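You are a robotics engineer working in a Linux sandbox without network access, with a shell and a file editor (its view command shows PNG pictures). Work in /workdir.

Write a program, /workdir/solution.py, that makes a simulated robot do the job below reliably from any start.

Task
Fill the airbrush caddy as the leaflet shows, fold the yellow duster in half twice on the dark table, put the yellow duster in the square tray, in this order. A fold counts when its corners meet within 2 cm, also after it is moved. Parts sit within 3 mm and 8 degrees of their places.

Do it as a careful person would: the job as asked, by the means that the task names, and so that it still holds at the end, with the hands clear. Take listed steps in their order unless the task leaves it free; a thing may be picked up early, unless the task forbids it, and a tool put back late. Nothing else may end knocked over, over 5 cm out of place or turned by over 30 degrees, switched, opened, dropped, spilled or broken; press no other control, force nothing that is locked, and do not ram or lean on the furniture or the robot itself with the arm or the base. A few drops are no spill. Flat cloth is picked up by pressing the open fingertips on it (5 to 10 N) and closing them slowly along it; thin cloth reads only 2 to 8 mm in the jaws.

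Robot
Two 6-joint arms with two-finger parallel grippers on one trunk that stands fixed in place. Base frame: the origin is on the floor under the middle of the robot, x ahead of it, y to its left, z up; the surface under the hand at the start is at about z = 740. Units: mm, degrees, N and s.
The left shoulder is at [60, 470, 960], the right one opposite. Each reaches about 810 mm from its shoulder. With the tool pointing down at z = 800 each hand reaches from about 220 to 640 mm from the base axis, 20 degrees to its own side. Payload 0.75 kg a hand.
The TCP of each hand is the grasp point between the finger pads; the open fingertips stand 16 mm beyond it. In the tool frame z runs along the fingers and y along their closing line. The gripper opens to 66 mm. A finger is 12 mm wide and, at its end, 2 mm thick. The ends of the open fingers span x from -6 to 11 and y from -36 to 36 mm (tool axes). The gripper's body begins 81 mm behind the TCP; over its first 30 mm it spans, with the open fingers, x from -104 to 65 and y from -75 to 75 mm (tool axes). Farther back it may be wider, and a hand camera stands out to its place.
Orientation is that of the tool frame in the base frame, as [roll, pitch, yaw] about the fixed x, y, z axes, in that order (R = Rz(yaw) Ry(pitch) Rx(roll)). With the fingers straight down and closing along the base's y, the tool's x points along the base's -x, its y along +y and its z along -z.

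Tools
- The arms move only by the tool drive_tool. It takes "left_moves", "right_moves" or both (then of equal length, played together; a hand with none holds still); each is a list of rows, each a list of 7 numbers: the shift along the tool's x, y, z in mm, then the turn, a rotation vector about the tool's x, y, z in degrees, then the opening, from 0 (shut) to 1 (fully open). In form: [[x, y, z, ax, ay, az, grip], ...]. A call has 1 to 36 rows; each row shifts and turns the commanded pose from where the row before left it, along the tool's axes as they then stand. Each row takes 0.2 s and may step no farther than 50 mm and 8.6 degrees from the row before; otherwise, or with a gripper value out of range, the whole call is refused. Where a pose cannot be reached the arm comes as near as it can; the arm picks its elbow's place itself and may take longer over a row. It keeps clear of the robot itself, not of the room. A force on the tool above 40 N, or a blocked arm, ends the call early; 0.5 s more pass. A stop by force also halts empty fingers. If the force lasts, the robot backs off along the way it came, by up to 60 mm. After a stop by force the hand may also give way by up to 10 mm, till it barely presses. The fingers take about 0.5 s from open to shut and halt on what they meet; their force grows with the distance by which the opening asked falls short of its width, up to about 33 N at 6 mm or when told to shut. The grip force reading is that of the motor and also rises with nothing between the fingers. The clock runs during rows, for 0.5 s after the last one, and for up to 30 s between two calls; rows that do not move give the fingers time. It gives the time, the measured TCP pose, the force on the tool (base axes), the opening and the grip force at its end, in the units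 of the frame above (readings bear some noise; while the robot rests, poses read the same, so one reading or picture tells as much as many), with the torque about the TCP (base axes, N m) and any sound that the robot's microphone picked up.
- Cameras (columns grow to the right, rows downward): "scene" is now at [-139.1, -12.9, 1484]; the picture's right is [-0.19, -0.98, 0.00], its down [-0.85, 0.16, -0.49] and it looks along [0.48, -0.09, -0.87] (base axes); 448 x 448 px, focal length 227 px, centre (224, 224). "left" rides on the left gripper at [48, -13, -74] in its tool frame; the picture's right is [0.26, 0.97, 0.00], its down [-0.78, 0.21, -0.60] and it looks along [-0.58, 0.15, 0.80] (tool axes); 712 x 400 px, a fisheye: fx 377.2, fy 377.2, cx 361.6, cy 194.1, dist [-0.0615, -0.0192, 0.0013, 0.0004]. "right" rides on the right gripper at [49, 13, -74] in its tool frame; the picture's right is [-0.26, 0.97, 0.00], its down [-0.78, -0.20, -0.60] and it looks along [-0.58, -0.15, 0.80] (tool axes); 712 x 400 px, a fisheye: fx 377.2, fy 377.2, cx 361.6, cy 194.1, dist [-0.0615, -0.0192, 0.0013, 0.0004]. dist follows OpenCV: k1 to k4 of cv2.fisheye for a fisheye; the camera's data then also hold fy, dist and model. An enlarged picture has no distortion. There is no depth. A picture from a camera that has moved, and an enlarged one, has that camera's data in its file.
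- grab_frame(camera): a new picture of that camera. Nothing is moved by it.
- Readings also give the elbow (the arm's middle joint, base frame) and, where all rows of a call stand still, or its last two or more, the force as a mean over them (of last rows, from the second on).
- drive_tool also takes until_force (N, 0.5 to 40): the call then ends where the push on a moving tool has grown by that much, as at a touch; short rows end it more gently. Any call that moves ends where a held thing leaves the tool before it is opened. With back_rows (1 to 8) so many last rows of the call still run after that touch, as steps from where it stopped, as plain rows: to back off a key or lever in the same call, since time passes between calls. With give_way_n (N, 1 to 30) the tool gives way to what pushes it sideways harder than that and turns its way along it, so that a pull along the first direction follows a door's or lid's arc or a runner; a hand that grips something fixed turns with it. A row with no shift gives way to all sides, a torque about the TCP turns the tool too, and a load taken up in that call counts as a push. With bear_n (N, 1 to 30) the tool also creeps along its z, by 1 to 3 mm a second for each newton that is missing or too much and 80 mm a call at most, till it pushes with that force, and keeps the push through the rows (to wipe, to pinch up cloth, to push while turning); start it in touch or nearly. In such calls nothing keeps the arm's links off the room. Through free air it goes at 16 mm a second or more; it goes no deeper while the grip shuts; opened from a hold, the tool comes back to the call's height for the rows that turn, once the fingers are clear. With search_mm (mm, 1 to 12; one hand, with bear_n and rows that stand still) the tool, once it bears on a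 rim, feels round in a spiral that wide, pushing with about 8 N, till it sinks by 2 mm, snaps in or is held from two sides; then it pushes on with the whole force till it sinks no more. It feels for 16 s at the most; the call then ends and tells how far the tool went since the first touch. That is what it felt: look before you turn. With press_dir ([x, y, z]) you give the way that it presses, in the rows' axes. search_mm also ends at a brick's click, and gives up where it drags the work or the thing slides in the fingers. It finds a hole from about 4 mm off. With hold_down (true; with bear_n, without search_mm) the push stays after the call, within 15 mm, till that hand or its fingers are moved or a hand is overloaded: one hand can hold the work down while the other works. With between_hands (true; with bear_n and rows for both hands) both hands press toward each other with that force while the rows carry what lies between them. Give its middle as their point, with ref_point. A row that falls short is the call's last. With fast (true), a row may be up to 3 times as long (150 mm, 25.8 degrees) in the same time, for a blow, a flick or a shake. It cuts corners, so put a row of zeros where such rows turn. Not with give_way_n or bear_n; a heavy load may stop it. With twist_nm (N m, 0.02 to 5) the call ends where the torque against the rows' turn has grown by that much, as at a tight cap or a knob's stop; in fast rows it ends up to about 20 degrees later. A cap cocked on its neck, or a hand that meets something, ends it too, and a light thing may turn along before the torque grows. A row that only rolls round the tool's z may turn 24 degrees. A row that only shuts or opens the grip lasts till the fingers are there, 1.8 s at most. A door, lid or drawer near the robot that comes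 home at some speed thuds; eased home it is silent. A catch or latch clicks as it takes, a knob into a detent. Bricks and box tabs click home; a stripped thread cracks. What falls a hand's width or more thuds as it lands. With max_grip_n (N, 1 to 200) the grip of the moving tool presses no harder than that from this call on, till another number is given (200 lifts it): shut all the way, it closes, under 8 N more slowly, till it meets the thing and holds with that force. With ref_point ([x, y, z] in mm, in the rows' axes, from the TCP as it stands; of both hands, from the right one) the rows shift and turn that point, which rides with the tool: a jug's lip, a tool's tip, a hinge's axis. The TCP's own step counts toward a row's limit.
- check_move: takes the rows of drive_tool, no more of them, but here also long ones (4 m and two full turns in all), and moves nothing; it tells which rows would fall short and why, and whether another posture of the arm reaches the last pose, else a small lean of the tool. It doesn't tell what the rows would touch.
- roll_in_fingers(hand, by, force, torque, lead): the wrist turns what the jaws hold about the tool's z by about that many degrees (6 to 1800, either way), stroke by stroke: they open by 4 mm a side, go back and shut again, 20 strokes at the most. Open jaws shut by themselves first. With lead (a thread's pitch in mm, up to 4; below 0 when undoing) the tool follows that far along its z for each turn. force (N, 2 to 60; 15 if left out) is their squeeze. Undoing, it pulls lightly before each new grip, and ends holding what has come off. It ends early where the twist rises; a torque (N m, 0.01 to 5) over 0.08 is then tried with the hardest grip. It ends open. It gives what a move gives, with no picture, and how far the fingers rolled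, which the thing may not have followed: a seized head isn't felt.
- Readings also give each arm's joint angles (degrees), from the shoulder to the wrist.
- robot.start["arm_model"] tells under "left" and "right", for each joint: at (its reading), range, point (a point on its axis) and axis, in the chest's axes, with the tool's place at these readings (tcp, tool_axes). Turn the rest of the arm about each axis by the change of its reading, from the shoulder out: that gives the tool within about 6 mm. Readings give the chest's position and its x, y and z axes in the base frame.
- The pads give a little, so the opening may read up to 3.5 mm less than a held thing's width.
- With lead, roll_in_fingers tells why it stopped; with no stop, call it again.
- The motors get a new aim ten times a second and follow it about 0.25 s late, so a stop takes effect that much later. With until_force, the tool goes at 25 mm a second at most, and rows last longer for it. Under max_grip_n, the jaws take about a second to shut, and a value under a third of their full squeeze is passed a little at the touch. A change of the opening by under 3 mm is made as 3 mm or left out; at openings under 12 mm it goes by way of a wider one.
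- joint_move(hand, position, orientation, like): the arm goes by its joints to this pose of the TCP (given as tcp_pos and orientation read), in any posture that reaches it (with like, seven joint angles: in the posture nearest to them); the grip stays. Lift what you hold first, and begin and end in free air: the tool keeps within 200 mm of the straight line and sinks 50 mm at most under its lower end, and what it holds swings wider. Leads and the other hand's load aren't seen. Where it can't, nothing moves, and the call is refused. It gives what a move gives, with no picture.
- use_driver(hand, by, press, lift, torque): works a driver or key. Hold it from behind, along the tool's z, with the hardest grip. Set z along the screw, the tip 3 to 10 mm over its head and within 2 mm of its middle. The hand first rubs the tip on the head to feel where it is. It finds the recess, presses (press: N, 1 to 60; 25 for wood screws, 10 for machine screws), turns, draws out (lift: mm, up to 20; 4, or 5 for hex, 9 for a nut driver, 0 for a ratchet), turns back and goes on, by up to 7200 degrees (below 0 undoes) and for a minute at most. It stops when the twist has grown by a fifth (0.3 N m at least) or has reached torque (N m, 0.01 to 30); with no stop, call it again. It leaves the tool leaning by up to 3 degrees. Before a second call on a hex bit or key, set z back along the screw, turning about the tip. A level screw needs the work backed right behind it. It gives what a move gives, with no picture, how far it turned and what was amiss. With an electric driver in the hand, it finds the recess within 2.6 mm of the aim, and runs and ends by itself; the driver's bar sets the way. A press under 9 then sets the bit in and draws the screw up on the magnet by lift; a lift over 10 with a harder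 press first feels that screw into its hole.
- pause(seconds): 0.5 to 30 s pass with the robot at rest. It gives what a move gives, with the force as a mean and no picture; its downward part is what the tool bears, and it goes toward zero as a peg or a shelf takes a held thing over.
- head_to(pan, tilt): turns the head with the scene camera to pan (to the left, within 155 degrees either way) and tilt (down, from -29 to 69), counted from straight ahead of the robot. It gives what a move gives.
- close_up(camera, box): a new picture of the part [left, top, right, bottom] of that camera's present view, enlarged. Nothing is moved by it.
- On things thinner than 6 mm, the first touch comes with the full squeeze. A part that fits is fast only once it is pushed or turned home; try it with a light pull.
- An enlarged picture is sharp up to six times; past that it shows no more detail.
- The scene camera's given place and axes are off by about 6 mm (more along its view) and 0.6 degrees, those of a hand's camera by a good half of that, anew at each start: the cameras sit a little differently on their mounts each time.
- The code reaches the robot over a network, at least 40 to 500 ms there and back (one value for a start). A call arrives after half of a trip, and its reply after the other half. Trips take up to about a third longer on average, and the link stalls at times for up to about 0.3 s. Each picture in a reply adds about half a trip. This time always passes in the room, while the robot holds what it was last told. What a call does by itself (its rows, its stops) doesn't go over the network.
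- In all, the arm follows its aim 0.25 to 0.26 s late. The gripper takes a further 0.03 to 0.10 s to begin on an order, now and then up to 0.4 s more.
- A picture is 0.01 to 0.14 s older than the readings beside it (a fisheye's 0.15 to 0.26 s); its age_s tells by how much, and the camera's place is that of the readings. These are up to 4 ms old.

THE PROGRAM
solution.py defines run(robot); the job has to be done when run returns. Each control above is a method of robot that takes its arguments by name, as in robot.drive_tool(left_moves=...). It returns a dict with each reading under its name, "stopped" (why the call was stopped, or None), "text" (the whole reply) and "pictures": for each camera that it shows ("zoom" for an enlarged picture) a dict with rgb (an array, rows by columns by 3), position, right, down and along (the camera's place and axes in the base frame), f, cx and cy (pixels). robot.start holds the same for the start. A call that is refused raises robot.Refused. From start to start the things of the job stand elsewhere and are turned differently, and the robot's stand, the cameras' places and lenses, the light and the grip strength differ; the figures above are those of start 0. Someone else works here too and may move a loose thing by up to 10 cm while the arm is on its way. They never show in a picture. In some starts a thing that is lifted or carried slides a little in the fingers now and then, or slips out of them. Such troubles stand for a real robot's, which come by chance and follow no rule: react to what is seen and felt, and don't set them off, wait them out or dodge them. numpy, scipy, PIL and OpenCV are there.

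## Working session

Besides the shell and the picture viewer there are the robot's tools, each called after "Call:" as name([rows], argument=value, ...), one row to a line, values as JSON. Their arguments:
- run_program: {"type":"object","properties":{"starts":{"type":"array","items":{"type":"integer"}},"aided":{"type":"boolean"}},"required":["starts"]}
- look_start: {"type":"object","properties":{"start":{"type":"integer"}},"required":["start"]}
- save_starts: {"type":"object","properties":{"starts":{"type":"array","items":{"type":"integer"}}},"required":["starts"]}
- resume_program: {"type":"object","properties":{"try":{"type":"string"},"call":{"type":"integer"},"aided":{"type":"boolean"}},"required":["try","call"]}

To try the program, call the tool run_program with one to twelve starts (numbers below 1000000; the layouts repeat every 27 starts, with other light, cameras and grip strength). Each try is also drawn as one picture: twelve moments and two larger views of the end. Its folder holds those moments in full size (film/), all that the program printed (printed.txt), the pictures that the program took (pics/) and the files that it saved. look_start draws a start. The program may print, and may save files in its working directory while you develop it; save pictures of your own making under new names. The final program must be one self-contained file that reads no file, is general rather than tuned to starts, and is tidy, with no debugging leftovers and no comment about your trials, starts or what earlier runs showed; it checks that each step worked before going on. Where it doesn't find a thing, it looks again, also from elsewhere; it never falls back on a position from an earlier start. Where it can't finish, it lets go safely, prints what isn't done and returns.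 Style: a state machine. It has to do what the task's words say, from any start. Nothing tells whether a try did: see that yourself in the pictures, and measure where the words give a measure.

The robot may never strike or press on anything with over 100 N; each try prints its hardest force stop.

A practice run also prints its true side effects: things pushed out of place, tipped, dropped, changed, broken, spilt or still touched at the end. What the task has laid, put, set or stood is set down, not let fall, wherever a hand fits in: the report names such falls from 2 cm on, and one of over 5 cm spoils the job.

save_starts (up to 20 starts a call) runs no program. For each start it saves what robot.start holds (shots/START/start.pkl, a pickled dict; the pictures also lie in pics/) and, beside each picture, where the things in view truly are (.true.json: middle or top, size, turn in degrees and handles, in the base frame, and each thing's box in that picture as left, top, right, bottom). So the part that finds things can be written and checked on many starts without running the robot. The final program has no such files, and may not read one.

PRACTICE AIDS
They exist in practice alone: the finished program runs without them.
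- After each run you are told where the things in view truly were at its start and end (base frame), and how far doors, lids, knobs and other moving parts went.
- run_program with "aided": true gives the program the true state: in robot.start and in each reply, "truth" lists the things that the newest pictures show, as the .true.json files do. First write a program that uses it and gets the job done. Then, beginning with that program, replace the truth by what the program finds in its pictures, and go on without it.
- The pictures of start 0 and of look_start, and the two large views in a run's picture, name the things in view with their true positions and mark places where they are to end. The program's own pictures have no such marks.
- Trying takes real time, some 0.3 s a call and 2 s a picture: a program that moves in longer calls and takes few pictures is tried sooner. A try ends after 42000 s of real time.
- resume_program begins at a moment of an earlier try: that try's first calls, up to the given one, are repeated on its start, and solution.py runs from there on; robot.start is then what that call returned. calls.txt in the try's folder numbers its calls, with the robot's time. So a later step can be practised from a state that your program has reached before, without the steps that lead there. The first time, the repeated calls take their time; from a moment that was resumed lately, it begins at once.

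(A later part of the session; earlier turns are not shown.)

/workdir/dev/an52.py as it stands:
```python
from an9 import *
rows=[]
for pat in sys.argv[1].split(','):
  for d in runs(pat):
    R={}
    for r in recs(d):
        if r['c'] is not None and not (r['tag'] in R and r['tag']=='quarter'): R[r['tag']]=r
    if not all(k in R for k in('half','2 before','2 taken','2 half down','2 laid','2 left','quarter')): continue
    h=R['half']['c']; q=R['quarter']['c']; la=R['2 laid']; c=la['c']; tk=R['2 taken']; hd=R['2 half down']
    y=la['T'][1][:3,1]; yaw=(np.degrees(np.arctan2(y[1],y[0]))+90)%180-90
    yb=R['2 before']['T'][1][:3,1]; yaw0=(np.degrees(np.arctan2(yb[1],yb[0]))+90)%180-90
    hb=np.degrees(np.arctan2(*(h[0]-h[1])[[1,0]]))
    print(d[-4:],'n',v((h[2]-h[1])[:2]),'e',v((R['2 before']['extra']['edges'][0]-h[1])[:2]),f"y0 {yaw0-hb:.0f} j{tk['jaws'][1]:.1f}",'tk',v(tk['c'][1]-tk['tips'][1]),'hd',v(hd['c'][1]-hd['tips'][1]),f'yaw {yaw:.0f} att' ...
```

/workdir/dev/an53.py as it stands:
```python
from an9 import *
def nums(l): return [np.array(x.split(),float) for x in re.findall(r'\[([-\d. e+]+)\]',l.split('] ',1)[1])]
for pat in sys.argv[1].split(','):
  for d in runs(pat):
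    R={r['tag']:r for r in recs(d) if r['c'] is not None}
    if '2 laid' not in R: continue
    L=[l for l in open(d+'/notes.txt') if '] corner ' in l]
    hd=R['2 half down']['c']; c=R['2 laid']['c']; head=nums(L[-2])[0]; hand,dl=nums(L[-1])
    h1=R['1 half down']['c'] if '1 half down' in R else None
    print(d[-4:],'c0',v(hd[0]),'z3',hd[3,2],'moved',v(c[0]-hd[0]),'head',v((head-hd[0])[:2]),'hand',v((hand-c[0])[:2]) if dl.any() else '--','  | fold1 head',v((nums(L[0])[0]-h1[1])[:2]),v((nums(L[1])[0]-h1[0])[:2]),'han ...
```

View /workdir/dev/a.png

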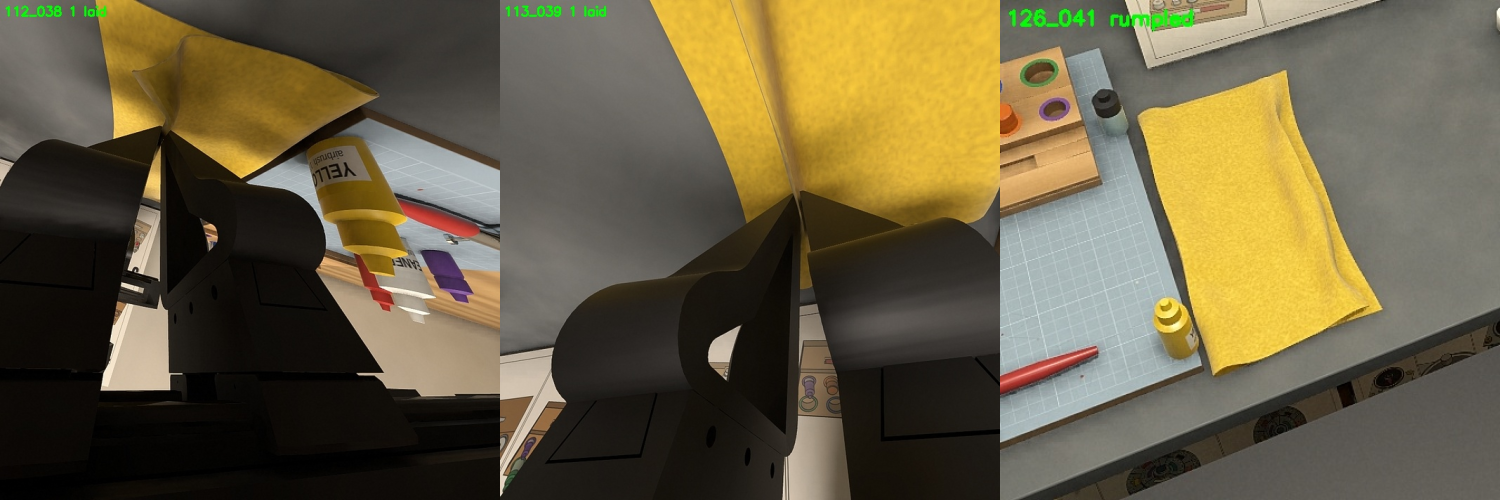

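Call:
run_program(starts=[7776,7805,7835,7865,7895,7929,7957,7986,8018,8019,8064,8094], aided=true)

```text
start 7776: the program ran to its end; ended at 321 s after 122 calls; force stops 0; side effects: none; picture: runs/048_start7776/film.png
truly, at the start (base frame, mm): airbrush middle [317.0, 130.0, 756.0], turned -90.0 degrees; red paint bottle middle [449.0, 233.0, 781.0], turned 158.0 degrees; yellow paint bottle middle [312.0, -1.0, 781.0], turned 14.0 degrees; blue paint bottle middle [399.0, -141.0, 772.0], turned 3.0 degrees; green paint bottle middle [458.0, 307.0, 771.0], turned -106.0 degrees; cleaner bottle middle [391.0, 164.0, 784.0], turned -75.0 degrees; large colour cup middle [366.0, 322.0, 753.0], turned -6.0 degrees; small colour cup middle [342.0, 232.0, 763.0], turned 159.0 degrees; moisture trap middle [533.0, -3.0, 772.0], turned -95.0 degrees; brass hose coupler middle [263.0, 286.0, 755.0], turned -59.0 degrees; nozzle pot middle [499.0, -94.0, 755.0], turned 35.0 degrees; needle oil bottle middle [383.0, 215.0, 771.0], turned 180.0 degrees; yellow duster middle [422.0, -174.0, 741.0], its own corners [[555.0, -310.0, 741.0], [559.0, -50.0, 741.0], [296.0, -43.0, 741.0], [292.0, -303.0, 741.0]], 100% lying open; dark table top [500.0, -150.0, 740.0], turned -90.0 degrees; square tray top [421.0, -445.0, 744.0], turned 90.0 degrees; airbrush project board middle [461.0, 140.0, 745.0], turned -90.0 degrees
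truly, at the end (base frame, mm): airbrush middle [317.0, 130.0, 756.0], turned -90.0 degrees; red paint bottle middle [449.0, 233.0, 781.0], turned 158.0 degrees; yellow paint bottle middle [312.0, -1.0, 781.0], turned 14.0 degrees; blue paint bottle middle [601.0, 89.0, 790.0], turned 52.0 degrees; green paint bottle middle [458.0, 307.0, 771.0], turned -106.0 degrees; cleaner bottle middle [391.0, 164.0, 784.0], turned -75.0 degrees; large colour cup middle [366.0, 322.0, 753.0], turned -6.0 degrees; small colour cup middle [342.0, 232.0, 763.0], turned 159.0 degrees; moisture trap middle [533.0, -3.0, 772.0], turned -95.0 degrees; brass hose coupler middle [263.0, 286.0, 755.0], turned -59.0 degrees; nozzle pot middle [556.0, 77.0, 773.0], turned 124.0 degrees; needle oil bottle middle [383.0, 215.0, 771.0], turned 180.0 degrees; yellow duster middle [443.0, -84.0, 743.0], its own corners [[570.0, -162.0, 741.0], [311.0, -140.0, 741.0], [322.0, -138.0, 743.0], [568.0, -149.0, 743.0]], 51% lying open; dark table top [500.0, -150.0, 740.0], turned -90.0 degrees; square tray top [421.0, -445.0, 744.0], turned 90.0 degrees; square tray middle [421.0, -445.0, 751.0], turned -90.0 degrees
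Not done: the airbrush is not in the caddy; the moisture trap is not in the caddy; the small colour cup is not in the caddy; the large colour cup is not in the caddy; the needle oil bottle is not in the caddy; the nozzle pot is not in the caddy; the brass hose coupler is not in the caddy; the cleaner bottle is not in the caddy; the green paint bottle is not in the caddy; the blue paint bottle is not in the caddy; the yellow paint bottle is not in the caddy; the red paint bottle is not in the caddy; the duster is not in the tray, folded twice

start 7805: the program ran to its end; ended at 521 s after 233 calls; force stops 0; side effects: none; picture: runs/048_start7805/film.png
truly, at the start (base frame, mm): airbrush middle [367.0, 230.0, 756.0], turned -90.0 degrees; red paint bottle middle [319.0, 181.0, 771.0], turned 84.0 degrees; yellow paint bottle middle [432.0, 212.0, 781.0], turned 35.0 degrees; blue paint bottle middle [471.0, 9.0, 772.0], turned -12.0 degrees; green paint bottle middle [334.0, 402.0, 771.0], turned -67.0 degrees; cleaner bottle middle [559.0, 452.0, 755.0], turned 0.0 degrees; large colour cup middle [427.0, -1.0, 756.0], turned 179.0 degrees; small colour cup middle [387.0, 380.0, 763.0], turned -174.0 degrees; moisture trap middle [491.0, 156.0, 772.0], turned 22.0 degrees; brass hose coupler middle [478.0, 200.0, 765.0], turned 162.0 degrees; nozzle pot middle [383.0, 59.0, 750.0], turned -178.0 degrees; needle oil bottle middle [319.0, 356.0, 761.0], turned 18.0 degrees; yellow duster middle [472.0, -74.0, 741.0], its own corners [[605.0, -210.0, 741.0], [609.0, 50.0, 741.0], [346.0, 57.0, 741.0], [342.0, -203.0, 741.0]], 100% lying open; dark table top [550.0, -50.0, 740.0], turned -90.0 degrees; square tray top [471.0, -345.0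, 744.0], turned 90.0 degrees; airbrush project board middle [511.0, 240.0, 745.0], turned -90.0 degrees
truly, at the end (base frame, mm): airbrush middle [367.0, 230.0, 756.0], turned -90.0 degrees; red paint bottle middle [319.0, 181.0, 771.0], turned 84.0 degrees; yellow paint bottle middle [432.0, 212.0, 781.0], turned 35.0 degrees; blue paint bottle middle [651.0, 190.0, 790.0], turned -22.0 degrees; green paint bottle middle [334.0, 402.0, 771.0], turned -67.0 degrees; cleaner bottle middle [559.0, 452.0, 755.0], turned 0.0 degrees; large colour cup middle [606.0, 338.0, 774.0], turned -160.0 degrees; small colour cup middle [387.0, 380.0, 763.0], turned -174.0 degrees; moisture trap middle [491.0, 156.0, 772.0], turned 22.0 degrees; brass hose coupler middle [478.0, 200.0, 765.0], turned 162.0 degrees; nozzle pot middle [428.0, 121.0, 764.0], turned -62.0 degrees; needle oil bottle middle [319.0, 356.0, 761.0], turned 18.0 degrees; yellow duster middle [476.0, -355.0, 751.0], its own corners [[401.0, -307.0, 747.0], [408.0, -295.0, 745.0], [410.0, -299.0, 748.0], [412.0, -311.0, 745.0]], 26% lying open; dark table top [550.0, -50.0, 740.0], turned -90.0 degrees; square tray top [471.0, -345.0, 744.0], turned 90.0 degrees; square tray middle [471.0, -345.0, 751.0], turned -90.0 degrees
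Not done: the airbrush is not in the caddy; the moisture trap is not in the caddy; the small colour cup is not in the caddy; the large colour cup is not in the caddy; the needle oil bottle is not in the caddy; the nozzle pot is not in the caddy; the brass hose coupler is not in the caddy; the cleaner bottle is not in the caddy; the green paint bottle is not in the caddy; the blue paint bottle is not in the caddy; the yellow paint bottle is not in the caddy; the red paint bottle is not in the caddy

start 7835: the program ran to its end; ended at 449 s after 199 calls; force stops 0; side effects: none; picture: runs/048_start7835/film.png
truly, at the start (base frame, mm): airbrush middle [417.0, 280.0, 756.0], turned -90.0 degrees; red paint bottle middle [481.0, 232.0, 781.0], turned -90.0 degrees; yellow paint bottle middle [514.0, 471.0, 752.0], turned 0.0 degrees; blue paint bottle middle [514.0, 158.0, 781.0], turned -157.0 degrees; green paint bottle middle [533.0, 372.0, 781.0], turned -19.0 degrees; cleaner bottle middle [528.0, 244.0, 784.0], turned -23.0 degrees; large colour cup middle [417.0, 156.0, 765.0], turned 58.0 degrees; moisture trap middle [519.0, -6.0, 763.0], turned -55.0 degrees; brass hose coupler middle [418.0, 435.0, 765.0], turned 90.0 degrees; nozzle pot middle [366.0, 432.0, 754.0], turned 104.0 degrees; needle oil bottle middle [354.0, 298.0, 761.0], turned 44.0 degrees; yellow duster middle [522.0, -24.0, 741.0], its own corners [[655.0, -160.0, 741.0], [659.0, 100.0, 741.0], [396.0, 107.0, 741.0], [392.0, -153.0, 741.0]], 100% lying open; dark table top [600.0, 0.0, 740.0], turned -90.0 degrees; square tray top [521.0, -295.0, 744.0], turned 90.0 degrees; airbrush project board middle [561.0, 290.0, 745.0], turned -90.0 degrees; airbrush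 caddy middle [652.0, 290.0, 760.0], turned -90.0 degrees
truly, at the end (base frame, mm): airbrush middle [417.0, 280.0, 756.0], turned -90.0 degrees; red paint bottle middle [481.0, 232.0, 781.0], turned -90.0 degrees; yellow paint bottle middle [514.0, 471.0, 752.0], turned 0.0 degrees; blue paint bottle middle [514.0, 158.0, 781.0], turned -157.0 degrees; green paint bottle middle [533.0, 372.0, 781.0], turned -19.0 degrees; cleaner bottle middle [528.0, 244.0, 784.0], turned -23.0 degrees; large colour cup middle [417.0, 156.0, 765.0], turned 58.0 degrees; moisture trap middle [656.0, 305.0, 781.0], turned 66.0 degrees; brass hose coupler middle [418.0, 435.0, 765.0], turned 90.0 degrees; nozzle pot middle [366.0, 432.0, 754.0], turned 104.0 degrees; needle oil bottle middle [354.0, 298.0, 761.0], turned 44.0 degrees; yellow duster middle [517.0, -301.0, 749.0], its own corners [[448.0, -241.0, 745.0], [452.0, -242.0, 747.0], [457.0, -242.0, 749.0], [451.0, -253.0, 745.0]], 26% lying open; dark table top [600.0, 0.0, 740.0], turned -90.0 degrees; square tray top [521.0, -295.0, 744.0], turned 90.0 degrees; square tray middle [521.0, -295.0, 751.0], turned -90.0 degrees
Not done: the airbrush is not in the caddy; the moisture trap is not in the caddy; the small colour cup is not in the caddy; the large colour cup is not in the caddy; the needle oil bottle is not in the caddy; the nozzle pot is not in the caddy; the brass hose coupler is not in the caddy; the cleaner bottle is not in the caddy; the green paint bottle is not in the caddy; the blue paint bottle is not in the caddy; the yellow paint bottle is not in the caddy; the red paint bottle is not in the caddy

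start 7865: the program ran to its end; ended at 543 s after 217 calls; force stops 0; side effects: none; picture: runs/048_start7865/film.png
truly, at the start (base frame, mm): airbrush middle [375.0, 287.0, 749.0], turned -106.0 degrees; red paint bottle middle [473.0, 459.0, 781.0], turned 117.0 degrees; yellow paint bottle middle [490.0, 392.0, 781.0], turned 104.0 degrees; blue paint bottle middle [367.0, 432.0, 771.0], turned -125.0 degrees; green paint bottle middle [496.0, 218.0, 781.0], turned 61.0 degrees; cleaner bottle middle [451.0, 128.0, 775.0], turned -111.0 degrees; large colour cup middle [608.0, 507.0, 759.0], turned 78.0 degrees; small colour cup middle [548.0, 417.0, 763.0], turned -55.0 degrees; moisture trap middle [571.0, 116.0, 763.0], turned 170.0 degrees; brass hose coupler middle [413.0, 400.0, 765.0], turned 34.0 degrees; needle oil bottle middle [395.0, 485.0, 771.0], turned -95.0 degrees; yellow duster middle [522.0, 27.0, 741.0], its own corners [[655.0, -110.0, 741.0], [659.0, 151.0, 741.0], [396.0, 158.0, 741.0], [392.0, -103.0, 741.0]], 100% lying open; dark table top [599.0, 50.0, 740.0], turned -90.0 degrees; square tray top [521.0, -245.0, 744.0], turned 90.0 degrees; airbrush project board middle [561.0, 340.0, 745.0], turned -90.0 degrees; square tray middle [521.0, -245.0, 751.0], turned -90.0 degrees
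truly, at the end (base frame, mm): airbrush middle [375.0, 287.0, 749.0], turned -106.0 degrees; red paint bottle middle [473.0, 459.0, 781.0], turned 117.0 degrees; yellow paint bottle middle [490.0, 392.0, 781.0], turned 104.0 degrees; blue paint bottle middle [367.0, 432.0, 771.0], turned -125.0 degrees; green paint bottle middle [496.0, 218.0, 781.0], turned 61.0 degrees; cleaner bottle middle [702.0, 434.0, 793.0], turned -60.0 degrees; large colour cup middle [608.0, 507.0, 759.0], turned 78.0 degrees; small colour cup middle [548.0, 417.0, 763.0], turned -55.0 degrees; brass hose coupler middle [413.0, 400.0, 765.0], turned 34.0 degrees; needle oil bottle middle [395.0, 485.0, 771.0], turned -95.0 degrees; yellow duster middle [520.0, -243.0, 749.0], its own corners [[468.0, -167.0, 748.0], [468.0, -183.0, 749.0], [476.0, -178.0, 749.0], [456.0, -186.0, 763.0]], 28% lying open; dark table top [599.0, 50.0, 740.0], turned -90.0 degrees; square tray top [521.0, -245.0, 744.0], turned 90.0 degrees; airbrush project board middle [561.0, 340.0, 745.0], turned -90.0 degrees
Not done: the airbrush is not in the caddy; the moisture trap is not in the caddy; the small colour cup is not in the caddy; the large colour cup is not in the caddy; the needle oil bottle is not in the caddy; the nozzle pot is not in the caddy; the brass hose coupler is not in the caddy; the cleaner bottle is not in the caddy; the green paint bottle is not in the caddy; the blue paint bottle is not in the caddy; the yellow paint bottle is not in the caddy; the red paint bottle is not in the caddy

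start 7895: the program ran to its end; ended at 477 s after 214 calls; force stops 0; side effects: none; picture: runs/048_start7895/film.png
truly, at the start (base frame, mm): airbrush middle [417.0, 280.0, 756.0], turned -90.0 degrees; red paint bottle middle [481.0, 341.0, 781.0], turned -172.0 degrees; yellow paint bottle middle [540.0, 427.0, 781.0], turned -89.0 degrees; blue paint bottle middle [514.0, 163.0, 781.0], turned -106.0 degrees; green paint bottle middle [473.0, 277.0, 781.0], turned 43.0 degrees; cleaner bottle middle [402.0, 422.0, 784.0], turned -4.0 degrees; large colour cup middle [415.0, 141.0, 765.0], turned 93.0 degrees; small colour cup middle [359.0, 381.0, 748.0], turned -90.0 degrees; moisture trap middle [545.0, 377.0, 772.0], turned 58.0 degrees; brass hose coupler middle [589.0, 28.0, 756.0], turned -141.0 degrees; nozzle pot middle [364.0, 314.0, 754.0], turned 160.0 degrees; needle oil bottle middle [553.0, 79.0, 762.0], turned -44.0 degrees; yellow duster middle [522.0, -24.0, 741.0], its own corners [[655.0, -160.0, 741.0], [659.0, 100.0, 741.0], [396.0, 107.0, 741.0], [392.0, -153.0, 741.0]], 100% lying open; dark table top [600.0, 0.0, 740.0], turned -90.0 degrees; square tray top [521.0, -295.0, 744.0], turned 90.0 degrees; square tray middle [521.0, -295.0, 751.0], turned -90.0 degrees
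truly, at the end (base frame, mm): airbrush middle [417.0, 280.0, 756.0], turned -90.0 degrees; red paint bottle middle [481.0, 341.0, 781.0], turned -172.0 degrees; yellow paint bottle middle [540.0, 427.0, 781.0], turned -89.0 degrees; blue paint bottle middle [514.0, 163.0, 781.0], turned -106.0 degrees; green paint bottle middle [473.0, 277.0, 781.0], turned 43.0 degrees; cleaner bottle middle [402.0, 422.0, 784.0], turned -4.0 degrees; large colour cup middle [655.0, 387.0, 774.0], turned 124.0 degrees; small colour cup middle [359.0, 381.0, 748.0], turned -90.0 degrees; moisture trap middle [545.0, 377.0, 772.0], turned 58.0 degrees; brass hose coupler middle [656.0, 266.0, 774.0], turned -111.0 degrees; nozzle pot middle [364.0, 314.0, 754.0], turned 160.0 degrees; needle oil bottle middle [654.0, 189.0, 780.0], turned -44.0 degrees; yellow duster middle [522.0, -298.0, 751.0], its own corners [[456.0, -236.0, 747.0], [475.0, -233.0, 749.0], [460.0, -243.0, 749.0], [464.0, -237.0, 745.0]], 25% lying open; dark table top [600.0, 0.0, 740.0], turned -90.0 degrees; square tray top [521.0, -295.0, 744.0], turned 90.0 degrees; square tray middle [521.0, -295.0, 751.0], turned -90.0 degrees
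Not done: the airbrush is not in the caddy; the moisture trap is not in the caddy; the small colour cup is not in the caddy; the large colour cup is not in the caddy; the needle oil bottle is not in the caddy; the nozzle pot is not in the caddy; the brass hose coupler is not in the caddy; the cleaner bottle is not in the caddy; the green paint bottle is not in the caddy; the blue paint bottle is not in the caddy; the yellow paint bottle is not in the caddy; the red paint bottle is not in the caddy

start 7929: the program ran to its end; ended at 484 s after 193 calls; force stops 0; side effects: none; picture: runs/048_start7929/film.png
truly, at the start (base frame, mm): airbrush middle [317.0, 330.0, 756.0], turned -90.0 degrees; red paint bottle middle [480.0, 43.0, 772.0], turned -36.0 degrees; yellow paint bottle middle [273.0, 446.0, 771.0], turned -77.0 degrees; blue paint bottle middle [278.0, 490.0, 771.0], turned 6.0 degrees; green paint bottle middle [381.0, 398.0, 781.0], turned -90.0 degrees; cleaner bottle middle [395.0, 286.0, 784.0], turned 175.0 degrees; large colour cup middle [421.0, 218.0, 765.0], turned -87.0 degrees; small colour cup middle [494.0, 193.0, 763.0], turned -126.0 degrees; moisture trap middle [450.0, 417.0, 772.0], turned -36.0 degrees; brass hose coupler middle [301.0, 208.0, 765.0], turned 42.0 degrees; nozzle pot middle [524.0, 137.0, 756.0], turned -26.0 degrees; needle oil bottle middle [323.0, 489.0, 771.0], turned -45.0 degrees; yellow duster middle [422.0, 26.0, 741.0], its own corners [[555.0, -110.0, 741.0], [559.0, 150.0, 741.0], [296.0, 157.0, 741.0], [292.0, -103.0, 741.0]], 100% lying open; dark table top [500.0, 50.0, 740.0], turned -90.0 degrees; square tray top [421.0, -245.0, 744.0], turned 90.0 degrees; airbrush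 project board middle [461.0, 340.0, 745.0], turned -90.0 degrees
truly, at the end (base frame, mm): airbrush middle [317.0, 330.0, 756.0], turned -90.0 degrees; red paint bottle middle [601.0, 383.0, 790.0], turned -6.0 degrees; yellow paint bottle middle [273.0, 446.0, 771.0], turned -77.0 degrees; blue paint bottle middle [278.0, 490.0, 771.0], turned 6.0 degrees; green paint bottle middle [381.0, 398.0, 781.0], turned -90.0 degrees; cleaner bottle middle [395.0, 286.0, 784.0], turned 175.0 degrees; large colour cup middle [421.0, 218.0, 765.0], turned -87.0 degrees; small colour cup middle [494.0, 193.0, 763.0], turned -126.0 degrees; moisture trap middle [450.0, 417.0, 772.0], turned -36.0 degrees; brass hose coupler middle [301.0, 208.0, 765.0], turned 42.0 degrees; needle oil bottle middle [323.0, 489.0, 771.0], turned -45.0 degrees; yellow duster middle [424.0, -249.0, 750.0], its own corners [[359.0, -182.0, 746.0], [363.0, -184.0, 748.0], [368.0, -187.0, 750.0], [367.0, -191.0, 745.0]], 26% lying open; dark table top [500.0, 50.0, 740.0], turned -90.0 degrees; square tray top [421.0, -245.0, 744.0], turned 90.0 degrees; airbrush project board middle [461.0, 340.0, 745.0], turned -90.0 degrees; square tray middle [421.0, -245.0, 751.0], turned -90.0 degrees
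Not done: the airbrush is not in the caddy; the moisture trap is not in the caddy; the small colour cup is not in the caddy; the large colour cup is not in the caddy; the needle oil bottle is not in the caddy; the nozzle pot is not in the caddy; the brass hose coupler is not in the caddy; the cleaner bottle is not in the caddy; the green paint bottle is not in the caddy; the blue paint bottle is not in the caddy; the yellow paint bottle is not in the caddy; the red paint bottle is not in the caddy

start 7957: the program ran to its end; ended at 558 s after 227 calls; force stops 0; side effects: none; picture: runs/048_start7957/film.png
truly, at the start (base frame, mm): airbrush middle [417.0, 180.0, 756.0], turned -90.0 degrees; red paint bottle middle [465.0, 139.0, 781.0], turned 94.0 degrees; yellow paint bottle middle [445.0, 298.0, 781.0], turned 5.0 degrees; blue paint bottle middle [528.0, 315.0, 781.0], turned -70.0 degrees; green paint bottle middle [413.0, 371.0, 752.0], turned -1.0 degrees; cleaner bottle middle [535.0, 138.0, 784.0], turned -141.0 degrees; large colour cup middle [410.0, 56.0, 765.0], turned 92.0 degrees; small colour cup middle [509.0, 227.0, 763.0], turned 170.0 degrees; moisture trap middle [584.0, -71.0, 763.0], turned -74.0 degrees; brass hose coupler middle [524.0, 59.0, 765.0], turned -93.0 degrees; yellow duster middle [522.0, -124.0, 741.0], its own corners [[655.0, -260.0, 741.0], [659.0, 0.0, 741.0], [396.0, 7.0, 741.0], [392.0, -253.0, 741.0]], 100% lying open; dark table top [600.0, -100.0, 740.0], turned -90.0 degrees; square tray top [521.0, -395.0, 744.0], turned 90.0 degrees; airbrush project board middle [561.0, 190.0, 745.0], turned -90.0 degrees; square tray middle [521.0, -395.0, 751.0], turned -90.0 degrees; airbrush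 caddy middle [652.0, 190.0, 760.0], turned -90.0 degrees
truly, at the end (base frame, mm): airbrush middle [417.0, 180.0, 756.0], turned -90.0 degrees; red paint bottle middle [465.0, 139.0, 781.0], turned 94.0 degrees; yellow paint bottle middle [445.0, 298.0, 781.0], turned 5.0 degrees; blue paint bottle middle [528.0, 315.0, 781.0], turned -70.0 degrees; green paint bottle middle [413.0, 371.0, 752.0], turned -1.0 degrees; cleaner bottle middle [535.0, 138.0, 784.0], turned -141.0 degrees; large colour cup middle [410.0, 56.0, 765.0], turned 92.0 degrees; small colour cup middle [509.0, 227.0, 763.0], turned 170.0 degrees; moisture trap middle [479.0, 90.0, 772.0], turned -85.0 degrees; brass hose coupler middle [524.0, 59.0, 765.0], turned -93.0 degrees; yellow duster middle [519.0, -401.0, 750.0], its own corners [[448.0, -347.0, 747.0], [450.0, -345.0, 748.0], [444.0, -361.0, 746.0], [456.0, -348.0, 745.0]], 27% lying open; dark table top [600.0, -100.0, 740.0], turned -90.0 degrees; square tray top [521.0, -395.0, 744.0], turned 90.0 degrees; square tray middle [521.0, -395.0, 751.0], turned -90.0 degrees
Not done: the airbrush is not in the caddy; the moisture trap is not in the caddy; the small colour cup is not in the caddy; the large colour cup is not in the caddy; the needle oil bottle is not in the caddy; the nozzle pot is not in the caddy; the brass hose coupler is not in the caddy; the cleaner bottle is not in the caddy; the green paint bottle is not in the caddy; the blue paint bottle is not in the caddy; the yellow paint bottle is not in the caddy; the red paint bottle is not in the caddy

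start 7986: the program ran to its end; ended at 447 s after 172 calls; force stops 0; side effects: none; picture: runs/048_start7986/film.png
truly, at the start (base frame, mm): airbrush middle [334.0, 358.0, 751.0], turned 14.0 degrees; red paint bottle middle [292.0, 48.0, 781.0], turned -133.0 degrees; yellow paint bottle middle [380.0, 257.0, 781.0], turned -73.0 degrees; blue paint bottle middle [314.0, 147.0, 781.0], turned 77.0 degrees; green paint bottle middle [492.0, 371.0, 752.0], turned 0.0 degrees; cleaner bottle middle [399.0, 126.0, 784.0], turned 5.0 degrees; large colour cup middle [505.0, -98.0, 756.0], turned -148.0 degrees; small colour cup middle [389.0, 190.0, 763.0], turned -154.0 degrees; moisture trap middle [454.0, 240.0, 772.0], turned 170.0 degrees; brass hose coupler middle [433.0, 330.0, 765.0], turned 128.0 degrees; nozzle pot middle [329.0, 234.0, 764.0], turned 174.0 degrees; needle oil bottle middle [453.0, 84.0, 771.0], turned -76.0 degrees; yellow duster middle [422.0, -124.0, 741.0], its own corners [[555.0, -260.0, 741.0], [559.0, 0.0, 741.0], [296.0, 7.0, 741.0], [292.0, -253.0, 741.0]], 100% lying open; dark table top [500.0, -100.0, 740.0], turned -90.0 degrees; square tray top [421.0, -395.0, 744.0], turned 90.0 degrees; caddy leaflet middle [643.0, -225.0, 885.0], turned -93.0 degrees
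truly, at the end (base frame, mm): airbrush middle [334.0, 358.0, 751.0], turned 14.0 degrees; red paint bottle middle [292.0, 48.0, 781.0], turned -133.0 degrees; yellow paint bottle middle [380.0, 257.0, 781.0], turned -73.0 degrees; blue paint bottle middle [314.0, 147.0, 781.0], turned 77.0 degrees; green paint bottle middle [492.0, 371.0, 752.0], turned 0.0 degrees; cleaner bottle middle [399.0, 126.0, 784.0], turned 5.0 degrees; large colour cup middle [555.0, 289.0, 774.0], turned 133.0 degrees; small colour cup middle [389.0, 190.0, 763.0], turned -154.0 degrees; moisture trap middle [454.0, 240.0, 772.0], turned 170.0 degrees; brass hose coupler middle [433.0, 330.0, 765.0], turned 128.0 degrees; nozzle pot middle [329.0, 234.0, 764.0], turned 174.0 degrees; needle oil bottle middle [453.0, 84.0, 771.0], turned -76.0 degrees; yellow duster middle [421.0, -398.0, 750.0], its own corners [[357.0, -338.0, 746.0], [355.0, -354.0, 748.0], [361.0, -344.0, 748.0], [344.0, -346.0, 749.0]], 27% lying open; dark table top [500.0, -100.0, 740.0], turned -90.0 degrees; square tray top [421.0, -395.0, 744.0], turned 90.0 degrees; square tray middle [421.0, -395.0, 751.0], turned -90.0 degrees
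Not done: the corners of the duster do not meet; the airbrush is not in the caddy; the moisture trap is not in the caddy; the small colour cup is not in the caddy; the large colour cup is not in the caddy; the needle oil bottle is not in the caddy; the nozzle pot is not in the caddy; the brass hose coupler is not in the caddy; the cleaner bottle is not in the caddy; the green paint bottle is not in the caddy; the blue paint bottle is not in the caddy; the yellow paint bottle is not in the caddy; the red paint bottle is not in the caddy

start 8018: the program ran to its end; ended at 417 s after 178 calls; force stops 0; side effects: none; picture: runs/048_start8018/film.png
truly, at the start (base frame, mm): airbrush middle [417.0, 230.0, 756.0], turned -90.0 degrees; red paint bottle middle [573.0, 12.0, 772.0], turned -130.0 degrees; yellow paint bottle middle [621.0, 388.0, 781.0], turned 115.0 degrees; blue paint bottle middle [528.0, 238.0, 781.0], turned 51.0 degrees; green paint bottle middle [486.0, 429.0, 752.0], turned 178.0 degrees; cleaner bottle middle [415.0, 341.0, 784.0], turned 108.0 degrees; large colour cup middle [582.0, 94.0, 765.0], turned -2.0 degrees; small colour cup middle [360.0, 271.0, 753.0], turned -69.0 degrees; moisture trap middle [548.0, 283.0, 772.0], turned 30.0 degrees; brass hose coupler middle [491.0, 186.0, 765.0], turned -95.0 degrees; nozzle pot middle [519.0, 327.0, 764.0], turned 64.0 degrees; needle oil bottle middle [421.0, 118.0, 771.0], turned 38.0 degrees; yellow duster middle [534.0, -97.0, 741.0], its own corners [[667.0, -233.0, 741.0], [671.0, 27.0, 741.0], [408.0, 35.0, 741.0], [404.0, -225.0, 741.0]], 100% lying open; dark table top [600.0, -50.0, 740.0], turned -90.0 degrees; square tray top [521.0, -345.0, 744.0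], turned 90.0 degrees; airbrush project board middle [561.0, 240.0, 745.0], turned -90.0 degrees
truly, at the end (base frame, mm): airbrush middle [417.0, 230.0, 756.0], turned -90.0 degrees; red paint bottle middle [702.0, 282.0, 790.0], turned -50.0 degrees; yellow paint bottle middle [621.0, 388.0, 781.0], turned 115.0 degrees; blue paint bottle middle [528.0, 238.0, 781.0], turned 51.0 degrees; green paint bottle middle [486.0, 429.0, 752.0], turned 178.0 degrees; cleaner bottle middle [415.0, 341.0, 784.0], turned 108.0 degrees; large colour cup middle [582.0, 94.0, 765.0], turned -2.0 degrees; small colour cup middle [360.0, 271.0, 753.0], turned -69.0 degrees; moisture trap middle [548.0, 283.0, 772.0], turned 30.0 degrees; brass hose coupler middle [491.0, 186.0, 765.0], turned -95.0 degrees; nozzle pot middle [519.0, 327.0, 764.0], turned 64.0 degrees; needle oil bottle middle [421.0, 118.0, 771.0], turned 38.0 degrees; yellow duster middle [527.0, -351.0, 750.0], its own corners [[460.0, -297.0, 746.0], [464.0, -294.0, 749.0], [446.0, -311.0, 745.0], [467.0, -293.0, 745.0]], 27% lying open; dark table top [600.0, -50.0, 740.0], turned -90.0 degrees; square tray top [521.0, -345.0, 744.0], turned 90.0 degrees; square tray middle [521.0, -345.0, 751.0], turned -90.0 degrees
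Not done: the airbrush is not in the caddy; the moisture trap is not in the caddy; the small colour cup is not in the caddy; the large colour cup is not in the caddy; the needle oil bottle is not in the caddy; the nozzle pot is not in the caddy; the brass hose coupler is not in the caddy; the cleaner bottle is not in the caddy; the green paint bottle is not in the caddy; the blue paint bottle is not in the caddy; the yellow paint bottle is not in the caddy; the red paint bottle is not in the caddy

start 8019: the program ran to its end; ended at 461 s after 203 calls; force stops 0; side effects: none; picture: runs/048_start8019/film.png
truly, at the start (base frame, mm): airbrush middle [317.0, 130.0, 756.0], turned -90.0 degrees; red paint bottle middle [449.0, 233.0, 781.0], turned 158.0 degrees; yellow paint bottle middle [312.0, -1.0, 781.0], turned 14.0 degrees; blue paint bottle middle [399.0, -141.0, 772.0], turned 3.0 degrees; green paint bottle middle [458.0, 307.0, 771.0], turned -106.0 degrees; cleaner bottle middle [391.0, 164.0, 784.0], turned -75.0 degrees; large colour cup middle [366.0, 322.0, 753.0], turned -6.0 degrees; small colour cup middle [342.0, 232.0, 763.0], turned 159.0 degrees; moisture trap middle [533.0, -3.0, 772.0], turned -95.0 degrees; brass hose coupler middle [263.0, 286.0, 755.0], turned -59.0 degrees; nozzle pot middle [499.0, -94.0, 755.0], turned 35.0 degrees; needle oil bottle middle [383.0, 215.0, 771.0], turned 180.0 degrees; yellow duster middle [422.0, -173.0, 741.0], its own corners [[555.0, -310.0, 741.0], [559.0, -49.0, 741.0], [296.0, -42.0, 741.0], [292.0, -303.0, 741.0]], 100% lying open; dark table top [500.0, -150.0, 740.0], turned -90.0 degrees; square tray top [421.0, -445.0, 744.0], turned 90.0 degrees; airbrush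 project board middle [461.0, 140.0, 745.0], turned -90.0 degrees
truly, at the end (base frame, mm): airbrush middle [317.0, 130.0, 756.0], turned -90.0 degrees; red paint bottle middle [449.0, 233.0, 781.0], turned 158.0 degrees; yellow paint bottle middle [312.0, -1.0, 781.0], turned 14.0 degrees; blue paint bottle middle [602.0, 89.0, 790.0], turned 52.0 degrees; green paint bottle middle [458.0, 307.0, 771.0], turned -106.0 degrees; cleaner bottle middle [391.0, 164.0, 784.0], turned -75.0 degrees; large colour cup middle [366.0, 322.0, 753.0], turned -6.0 degrees; small colour cup middle [342.0, 232.0, 763.0], turned 159.0 degrees; moisture trap middle [533.0, -3.0, 772.0], turned -95.0 degrees; brass hose coupler middle [263.0, 286.0, 755.0], turned -59.0 degrees; nozzle pot middle [556.0, 78.0, 773.0], turned 124.0 degrees; needle oil bottle middle [383.0, 215.0, 771.0], turned 180.0 degrees; yellow duster middle [420.0, -455.0, 750.0], its own corners [[352.0, -402.0, 746.0], [355.0, -391.0, 748.0], [352.0, -399.0, 748.0], [362.0, -404.0, 745.0]], 26% lying open; dark table top [500.0, -150.0, 740.0], turned -90.0 degrees; square tray top [421.0, -445.0, 744.0], turned 90.0 degrees; square tray middle [421.0, -445.0, 751.0], turned -90.0 degrees
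Not done: the airbrush is not in the caddy; the moisture trap is not in the caddy; the small colour cup is not in the caddy; the large colour cup is not in the caddy; the needle oil bottle is not in the caddy; the nozzle pot is not in the caddy; the brass hose coupler is not in the caddy; the cleaner bottle is not in the caddy; the green paint bottle is not in the caddy; the blue paint bottle is not in the caddy; the yellow paint bottle is not in the caddy; the red paint bottle is not in the caddy

start 8064: the program ran to its end; ended at 426 s after 194 calls; force stops 0; side effects: none; picture: runs/048_start8064/film.png
truly, at the start (base frame, mm): airbrush middle [317.0, 330.0, 756.0], turned -90.0 degrees; red paint bottle middle [480.0, 43.0, 772.0], turned -36.0 degrees; yellow paint bottle middle [273.0, 446.0, 771.0], turned -77.0 degrees; blue paint bottle middle [278.0, 490.0, 771.0], turned 6.0 degrees; green paint bottle middle [381.0, 398.0, 781.0], turned -90.0 degrees; cleaner bottle middle [395.0, 286.0, 784.0], turned 175.0 degrees; large colour cup middle [421.0, 218.0, 765.0], turned -87.0 degrees; small colour cup middle [494.0, 193.0, 763.0], turned -126.0 degrees; moisture trap middle [450.0, 417.0, 772.0], turned -36.0 degrees; brass hose coupler middle [301.0, 208.0, 765.0], turned 42.0 degrees; nozzle pot middle [524.0, 137.0, 756.0], turned -26.0 degrees; needle oil bottle middle [323.0, 489.0, 771.0], turned -45.0 degrees; yellow duster middle [422.0, 26.0, 741.0], its own corners [[555.0, -110.0, 741.0], [559.0, 150.0, 741.0], [296.0, 157.0, 741.0], [292.0, -103.0, 741.0]], 100% lying open; dark table top [500.0, 50.0, 740.0], turned -90.0 degrees; square tray top [421.0, -245.0, 744.0], turned 90.0 degrees; caddy leaflet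 middle [648.0, -99.0, 885.0], turned -89.0 degrees
truly, at the end (base frame, mm): airbrush middle [317.0, 330.0, 756.0], turned -90.0 degrees; red paint bottle middle [601.0, 383.0, 790.0], turned -5.0 degrees; yellow paint bottle middle [273.0, 446.0, 771.0], turned -77.0 degrees; blue paint bottle middle [278.0, 490.0, 771.0], turned 6.0 degrees; green paint bottle middle [381.0, 398.0, 781.0], turned -90.0 degrees; cleaner bottle middle [395.0, 286.0, 784.0], turned 175.0 degrees; large colour cup middle [421.0, 218.0, 765.0], turned -87.0 degrees; small colour cup middle [494.0, 193.0, 763.0], turned -126.0 degrees; moisture trap middle [450.0, 417.0, 772.0], turned -36.0 degrees; brass hose coupler middle [301.0, 208.0, 765.0], turned 42.0 degrees; nozzle pot middle [554.0, 278.0, 773.0], turned 5.0 degrees; needle oil bottle middle [323.0, 489.0, 771.0], turned -45.0 degrees; yellow duster middle [418.0, -249.0, 751.0], its own corners [[349.0, -187.0, 745.0], [352.0, -189.0, 747.0], [358.0, -191.0, 749.0], [353.0, -201.0, 745.0]], 25% lying open; dark table top [500.0, 50.0, 740.0], turned -90.0 degrees; square tray top [421.0, -245.0, 744.0], turned 90.0 degrees; airbrush project board middle [461.0, 340.0, 745.0], turned -90.0 degrees
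Not done: the airbrush is not in the caddy; the moisture trap is not in the caddy; the small colour cup is not in the caddy; the large colour cup is not in the caddy; the needle oil bottle is not in the caddy; the nozzle pot is not in the caddy; the brass hose coupler is not in the caddy; the cleaner bottle is not in the caddy; the green paint bottle is not in the caddy; the blue paint bottle is not in the caddy; the yellow paint bottle is not in the caddy; the red paint bottle is not in the caddy

start 8094: the program ran to its end; ended at 423 s after 176 calls; force stops 0; side effects: none; picture: runs/048_start8094/film.png
truly, at the start (base frame, mm): airbrush middle [334.0, 358.0, 751.0], turned 14.0 degrees; red paint bottle middle [292.0, 48.0, 781.0], turned -133.0 degrees; yellow paint bottle middle [380.0, 257.0, 781.0], turned -73.0 degrees; blue paint bottle middle [314.0, 147.0, 781.0], turned 77.0 degrees; green paint bottle middle [492.0, 371.0, 752.0], turned 0.0 degrees; cleaner bottle middle [399.0, 126.0, 784.0], turned 5.0 degrees; large colour cup middle [505.0, -98.0, 756.0], turned -148.0 degrees; small colour cup middle [389.0, 190.0, 763.0], turned -154.0 degrees; moisture trap middle [454.0, 240.0, 772.0], turned 170.0 degrees; nozzle pot middle [329.0, 234.0, 764.0], turned 174.0 degrees; needle oil bottle middle [453.0, 84.0, 771.0], turned -76.0 degrees; yellow duster middle [422.0, -124.0, 741.0], its own corners [[555.0, -260.0, 741.0], [559.0, 0.0, 741.0], [296.0, 7.0, 741.0], [292.0, -253.0, 741.0]], 100% lying open; dark table top [500.0, -100.0, 740.0], turned -90.0 degrees; square tray top [421.0, -395.0, 744.0], turned 90.0 degrees; caddy leaflet middle [643.0, -225.0, 885.0], turned -93.0 degrees; airbrush project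 board middle [461.0, 190.0, 745.0], turned -90.0 degrees
truly, at the end (base frame, mm): airbrush middle [334.0, 358.0, 751.0], turned 14.0 degrees; red paint bottle middle [292.0, 48.0, 781.0], turned -133.0 degrees; yellow paint bottle middle [380.0, 257.0, 781.0], turned -73.0 degrees; blue paint bottle middle [314.0, 147.0, 781.0], turned 77.0 degrees; green paint bottle middle [492.0, 371.0, 752.0], turned 0.0 degrees; cleaner bottle middle [399.0, 126.0, 784.0], turned 5.0 degrees; small colour cup middle [389.0, 190.0, 763.0], turned -154.0 degrees; moisture trap middle [454.0, 240.0, 772.0], turned 170.0 degrees; nozzle pot middle [329.0, 234.0, 764.0], turned 174.0 degrees; needle oil bottle middle [453.0, 84.0, 771.0], turned -76.0 degrees; yellow duster middle [428.0, -398.0, 751.0], its own corners [[363.0, -345.0, 746.0], [365.0, -333.0, 745.0], [362.0, -337.0, 747.0], [371.0, -348.0, 745.0]], 26% lying open; dark table top [500.0, -100.0, 740.0], turned -90.0 degrees; square tray top [421.0, -395.0, 744.0], turned 90.0 degrees; square tray middle [421.0, -395.0, 751.0], turned -90.0 degrees
Not done: the airbrush is not in the caddy; the moisture trap is not in the caddy; the small colour cup is not in the caddy; the large colour cup is not in the caddy; the needle oil bottle is not in the caddy; the nozzle pot is not in the caddy; the brass hose coupler is not in the caddy; the cleaner bottle is not in the caddy; the green paint bottle is not in the caddy; the blue paint bottle is not in the caddy; the yellow paint bottle is not in the caddy; the red paint bottle is not in the caddy
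```

```bash
cd /workdir/dev; python an20.py 048 ""; grep -H "NOT SEEN\|TROUBLE\|VARIANT" ../runs/048_*/notes.txt | cut -c1-150
```

```text
== 7776
    R (-2,13)(-259,22)(-248,24) ALL 260
== 7805
    half n(14,-1) f(2,15) | e(5,63) | L (8,8)(-7,13)(-1,10) ALL 16 | Q (8,8)(-8,12)(-2,6) ALL 16 | tip(76,71) j3.4 | S (4,11)(-12,7)(-8,9) ALL 16
== 7835
    half n(12,1) f(1,18) | e(4,57) | L (12,0)(2,15)(0,9) ALL 18 | Q (12,1)(0,5)(1,6) ALL 13 | tip(93,73) j3.1 | S (12,3)(1,4)(1,9) ALL 13
== 7865
    half n(12,0) f(-2,14) | e(5,59) | L (25,-11)(7,1)(8,5) ALL 33 | Q (26,-11)(8,-1)(7,5) ALL 33 | tip(114,53) j3.1 | S (19,-12)(16,-0)(11,8) ALL 27
== 7895
    half n(11,1) f(1,17) | e(2,59) | L (9,10)(3,32)(4,20) ALL 32 | Q (9,10)(1,25)(6,1) ALL 25 | tip(88,68) j3.1 | S (1,8)(-3,19)(7,4) ALL 19
== 7929
    half n(10,6) f(-3,15) | e(4,57) | L (13,5)(3,5)(7,7) ALL 14 | Q (13,5)(4,3)(9,3) ALL 14 | tip(101,64) j3.1 | S (9,8)(2,4)(5,9) ALL 12
== 7957
    half n(11,-3) f(1,14) | e(4,58) | L (8,6)(-6,6)(3,4) ALL 14 | Q (8,6)(-6,5)(4,-5) ALL 14 | tip(86,76) j3.2 | S (1,8)(-2,2)(14,-4) ALL 18
== 7986
    half n(12,0) f(3,17) | e(6,56) | L (16,-20)(3,9)(3,17) ALL 39 | Q (14,-20)(2,7)(0,13) ALL 36 | tip(92,67) j3.0 | S (8,-13)(16,-2)(6,4) ALL 17
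== 8018
    half n(13,-4) f(1,14) | e(1,60) | L (3,7)(-9,8)(-1,2) ALL 12 | Q (3,7)(-9,11)(0,-11) ALL 24 | tip(84,62) j2.9 | S (-4,7)(-3,4)(14,-14) ALL 28
== 8019
    half n(11,4) f(-1,17) | e(7,56) | L (8,8)(-9,14)(-5,17) ALL 19 | Q (8,7)(-8,18)(-4,4) ALL 25 | tip(80,68) j3.5 | S (2,10)(-11,3)(-3,-0) ALL 15
== 8064
    half n(11,7) f(-2,15) | e(5,58) | L (14,2)(1,7)(5,11) ALL 14 | Q (13,3)(0,5)(3,5) ALL 13 | tip(96,74) j3.1 | S (14,4)(2,3)(4,9) ALL 15
== 8094
    half n(8,3) f(-5,11) | e(2,59) | L (10,7)(-8,6)(-2,3) ALL 18 | Q (8,5)(-11,10)(-6,0) ALL 20 | tip(80,56) j3.6 | S (3,8)(-12,2)(-8,-1) ALL 16
../runs/048_start7776/notes.txt:[0 0s] VARIANT 4
../runs/048_start7805/notes.txt:[0 0s] VARIANT 1.5
../runs/048_start7835/notes.txt:[0 0s] VARIANT 4
../runs/048_start7865/notes.txt:[0 0s] VARIANT 1.5
../runs/048_start7895/notes.txt:[0 0s] VARIANT 4
../runs/048_start7929/notes.txt:[0 0s] VARIANT 1.5
../runs/048_start7957/notes.txt:[0 0s] VARIANT 4
../runs/048_start7957/notes.txt:[60 145s] TROUBLE fill the fingers do not get round the nozzle pot
../runs/048_start7957/notes.txt:[79 204s] TROUBLE fill the fingers do not get round the nozzle pot
../runs/048_start7986/notes.txt:[0 0s] VARIANT 1.5
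../runs/048_start8018/notes.txt:[0 0s] VARIANT 4
../runs/048_start8019/notes.txt:[0 0s] VARIANT 1.5
../runs/048_start8064/notes.txt:[0 0s] VARIANT 4
../runs/048_start8094/notes.txt:[0 0s] VARIANT 1.5
```

```bash
cd /workdir/dev; python an52.py 048; python an53.py 048; grep -H "WALL start\|WALL end" ../runs/048_*/notes.txt | cut -c1-100 | tail -8
```

```text
7805 n (14,-1) e (5,63) y0 1 j3.4 tk (-28,-40,15) hd (-15,-54,-1) yaw -5 att (-4,0) seen (3,6) tip (43,56) laid (16,8,30) (18,4,35) Q (-8,12) (-2,6)
7835 n (12,1) e (4,57) y0 1 j2.7 tk (-32,-37,4) hd (-28,-42,-3) yaw -6 att (-4,0) seen (2,1) tip (40,51) laid (6,18,18) (3,18,22) Q (0,5) (1,6)
7865 n (12,0) e (5,59) y0 1 j3.4 tk (-39,-28,3) hd (-28,-40,-16) yaw -6 att (-4,0) seen (3,2) tip (44,52) laid (12,15,14) (7,18,21) Q (8,-1) (7,5)
7895 n (11,1) e (2,59) y0 1 j3.8 tk (-32,-16,9) hd (-33,-13,6) yaw -9 att (-4,0) seen (4,2) tip (47,51) laid (14,37,28) (21,23,43) Q (1,25) (6,1)
7929 n (10,6) e (4,57) y0 -0 j2.9 tk (-22,-47,-6) hd (-15,-48,-10) yaw -5 att (-4,0) seen (3,3) tip (41,54) laid (16,9,17) (21,10,21) Q (4,3) (9,3)
7957 n (11,-3) e (4,58) y0 1 j3.6 tk (-32,-39,9) hd (-22,-48,-1) yaw -5 att (-4,0) seen (4,1) tip (43,52) laid (9,13,27) (10,1,26) Q (-6,5) (4,-5)
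7986 n (12,0) e (6,56) y0 1 j3.3 tk (-34,-36,5) hd (-32,-38,2) yaw -5 att (-4,0) seen (3,3) tip (42,54) laid (9,18,22) (8,16,30) Q (2,7) (0,13)
8018 n (13,-4) e (1,60) y0 1 j2.9 tk (-30,-34,20) hd (-32,-38,9) yaw -4 att (-4,0) seen (3,4) tip (40,55) laid (7,21,37) (6,12,32) Q (-9,11) (0,-11)
8019 n (11,4) e (7,56) y0 0 j3.0 tk (-34,-30,16) hd (-28,-42,6) yaw -3 att (-4,0) seen (3,1) tip (41,52) laid (8,16,30) (13,15,41) Q (-8,18) (-4,4)
8064 n (11,7) e (5,58) y0 0 j3.1 tk (-22,-46,-8) hd (-12,-50,-13) yaw -4 att (-4,0) seen (4,3) tip (42,54) laid (20,9,14) (23,11,18) Q (0,5) (3,5)
8094 n (8,3) e (2,59) y0 -1 j3.4 tk (-22,-53,2) hd (-11,-58,-5) yaw -5 att (-4,0) seen (4,7) tip (43,56) laid (26,0,17) (33,1,23) Q (-11,10) (-6,0)
7805 c0 (367,-155,743) z3 741.0 moved (-14,7,-1) head (1,-0) hand (3,6)   | fold1 head (1,0) (-1,2) hand (1,12) (1,-2)
7835 c0 (401,-135,743) z3 742.0 moved (-12,6,-2) head (-0,0) hand (2,1)   | fold1 head (1,1) (-1,2) hand (1,10) (2,-7)
7865 c0 (399,-79,741) z3 760.0 moved (-1,1,0) head (-0,1) hand (3,2)   | fold1 head (2,0) (-1,2) hand (2,10) (-1,-1)
7895 c0 (393,-128,742) z3 741.0 moved (-7,4,0) head (2,-1) hand (4,2)   | fold1 head (3,0) (-0,2) hand (2,10) (2,-3)
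7929 c0 (351,-100,741) z3 741.0 moved (-6,2,1) head (-1,1) hand (3,3)   | fold1 head (-0,2) (-2,1) hand (-0,10) (2,-4)
7957 c0 (403,-150,742) z3 741.0 moved (-8,4,1) head (1,0) hand (4,1)   | fold1 head (2,0) (-1,1) hand (2,11) (1,-7)
7986 c0 (353,-149,741) z3 745.0 moved (-10,4,0) head (-0,0) hand (3,3)   | fold1 head (1,-0) (-1,3) hand (1,8) (0,-3)
8018 c0 (424,-159,744) z3 741.0 moved (-13,4,-1) head (0,1) hand (3,4)   | fold1 head (1,2) (-2,2) hand (0,10) (-0,-2)
8019 c0 (356,-165,743) z3 741.0 moved (-16,6,0) head (-0,2) hand (3,1)   | fold1 head (0,2) (-1,0) hand (0,6) (2,-8)
8064 c0 (358,-83,741) z3 741.0 moved (-7,3,0) head (1,-0) hand (4,3)   | fold1 head (2,-1) (0,2) hand (2,9) (2,-5)
8094 c0 (348,-168,742) z3 741.0 moved (-8,2,1) head (-1,2) hand (4,7)   | fold1 head (1,2) (-2,1) hand (1,16) (2,2)
../runs/048_start8018/notes.txt:[0 0s] WALL start 00:50:29
../runs/048_start8018/notes.txt:[178 415s] WALL end 01:14:55
../runs/048_start8019/notes.txt:[0 0s] WALL start 00:50:52
../runs/048_start8019/notes.txt:[203 460s] WALL end 01:16:58
../runs/048_start8064/notes.txt:[0 0s] WALL start 00:50:29
../runs/048_start8064/notes.txt:[194 425s] WALL end 01:15:37
../runs/048_start8094/notes.txt:[0 0s] WALL start 00:50:51
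../runs/048_start8094/notes.txt:[176 420s] WALL end 01:16:29
```

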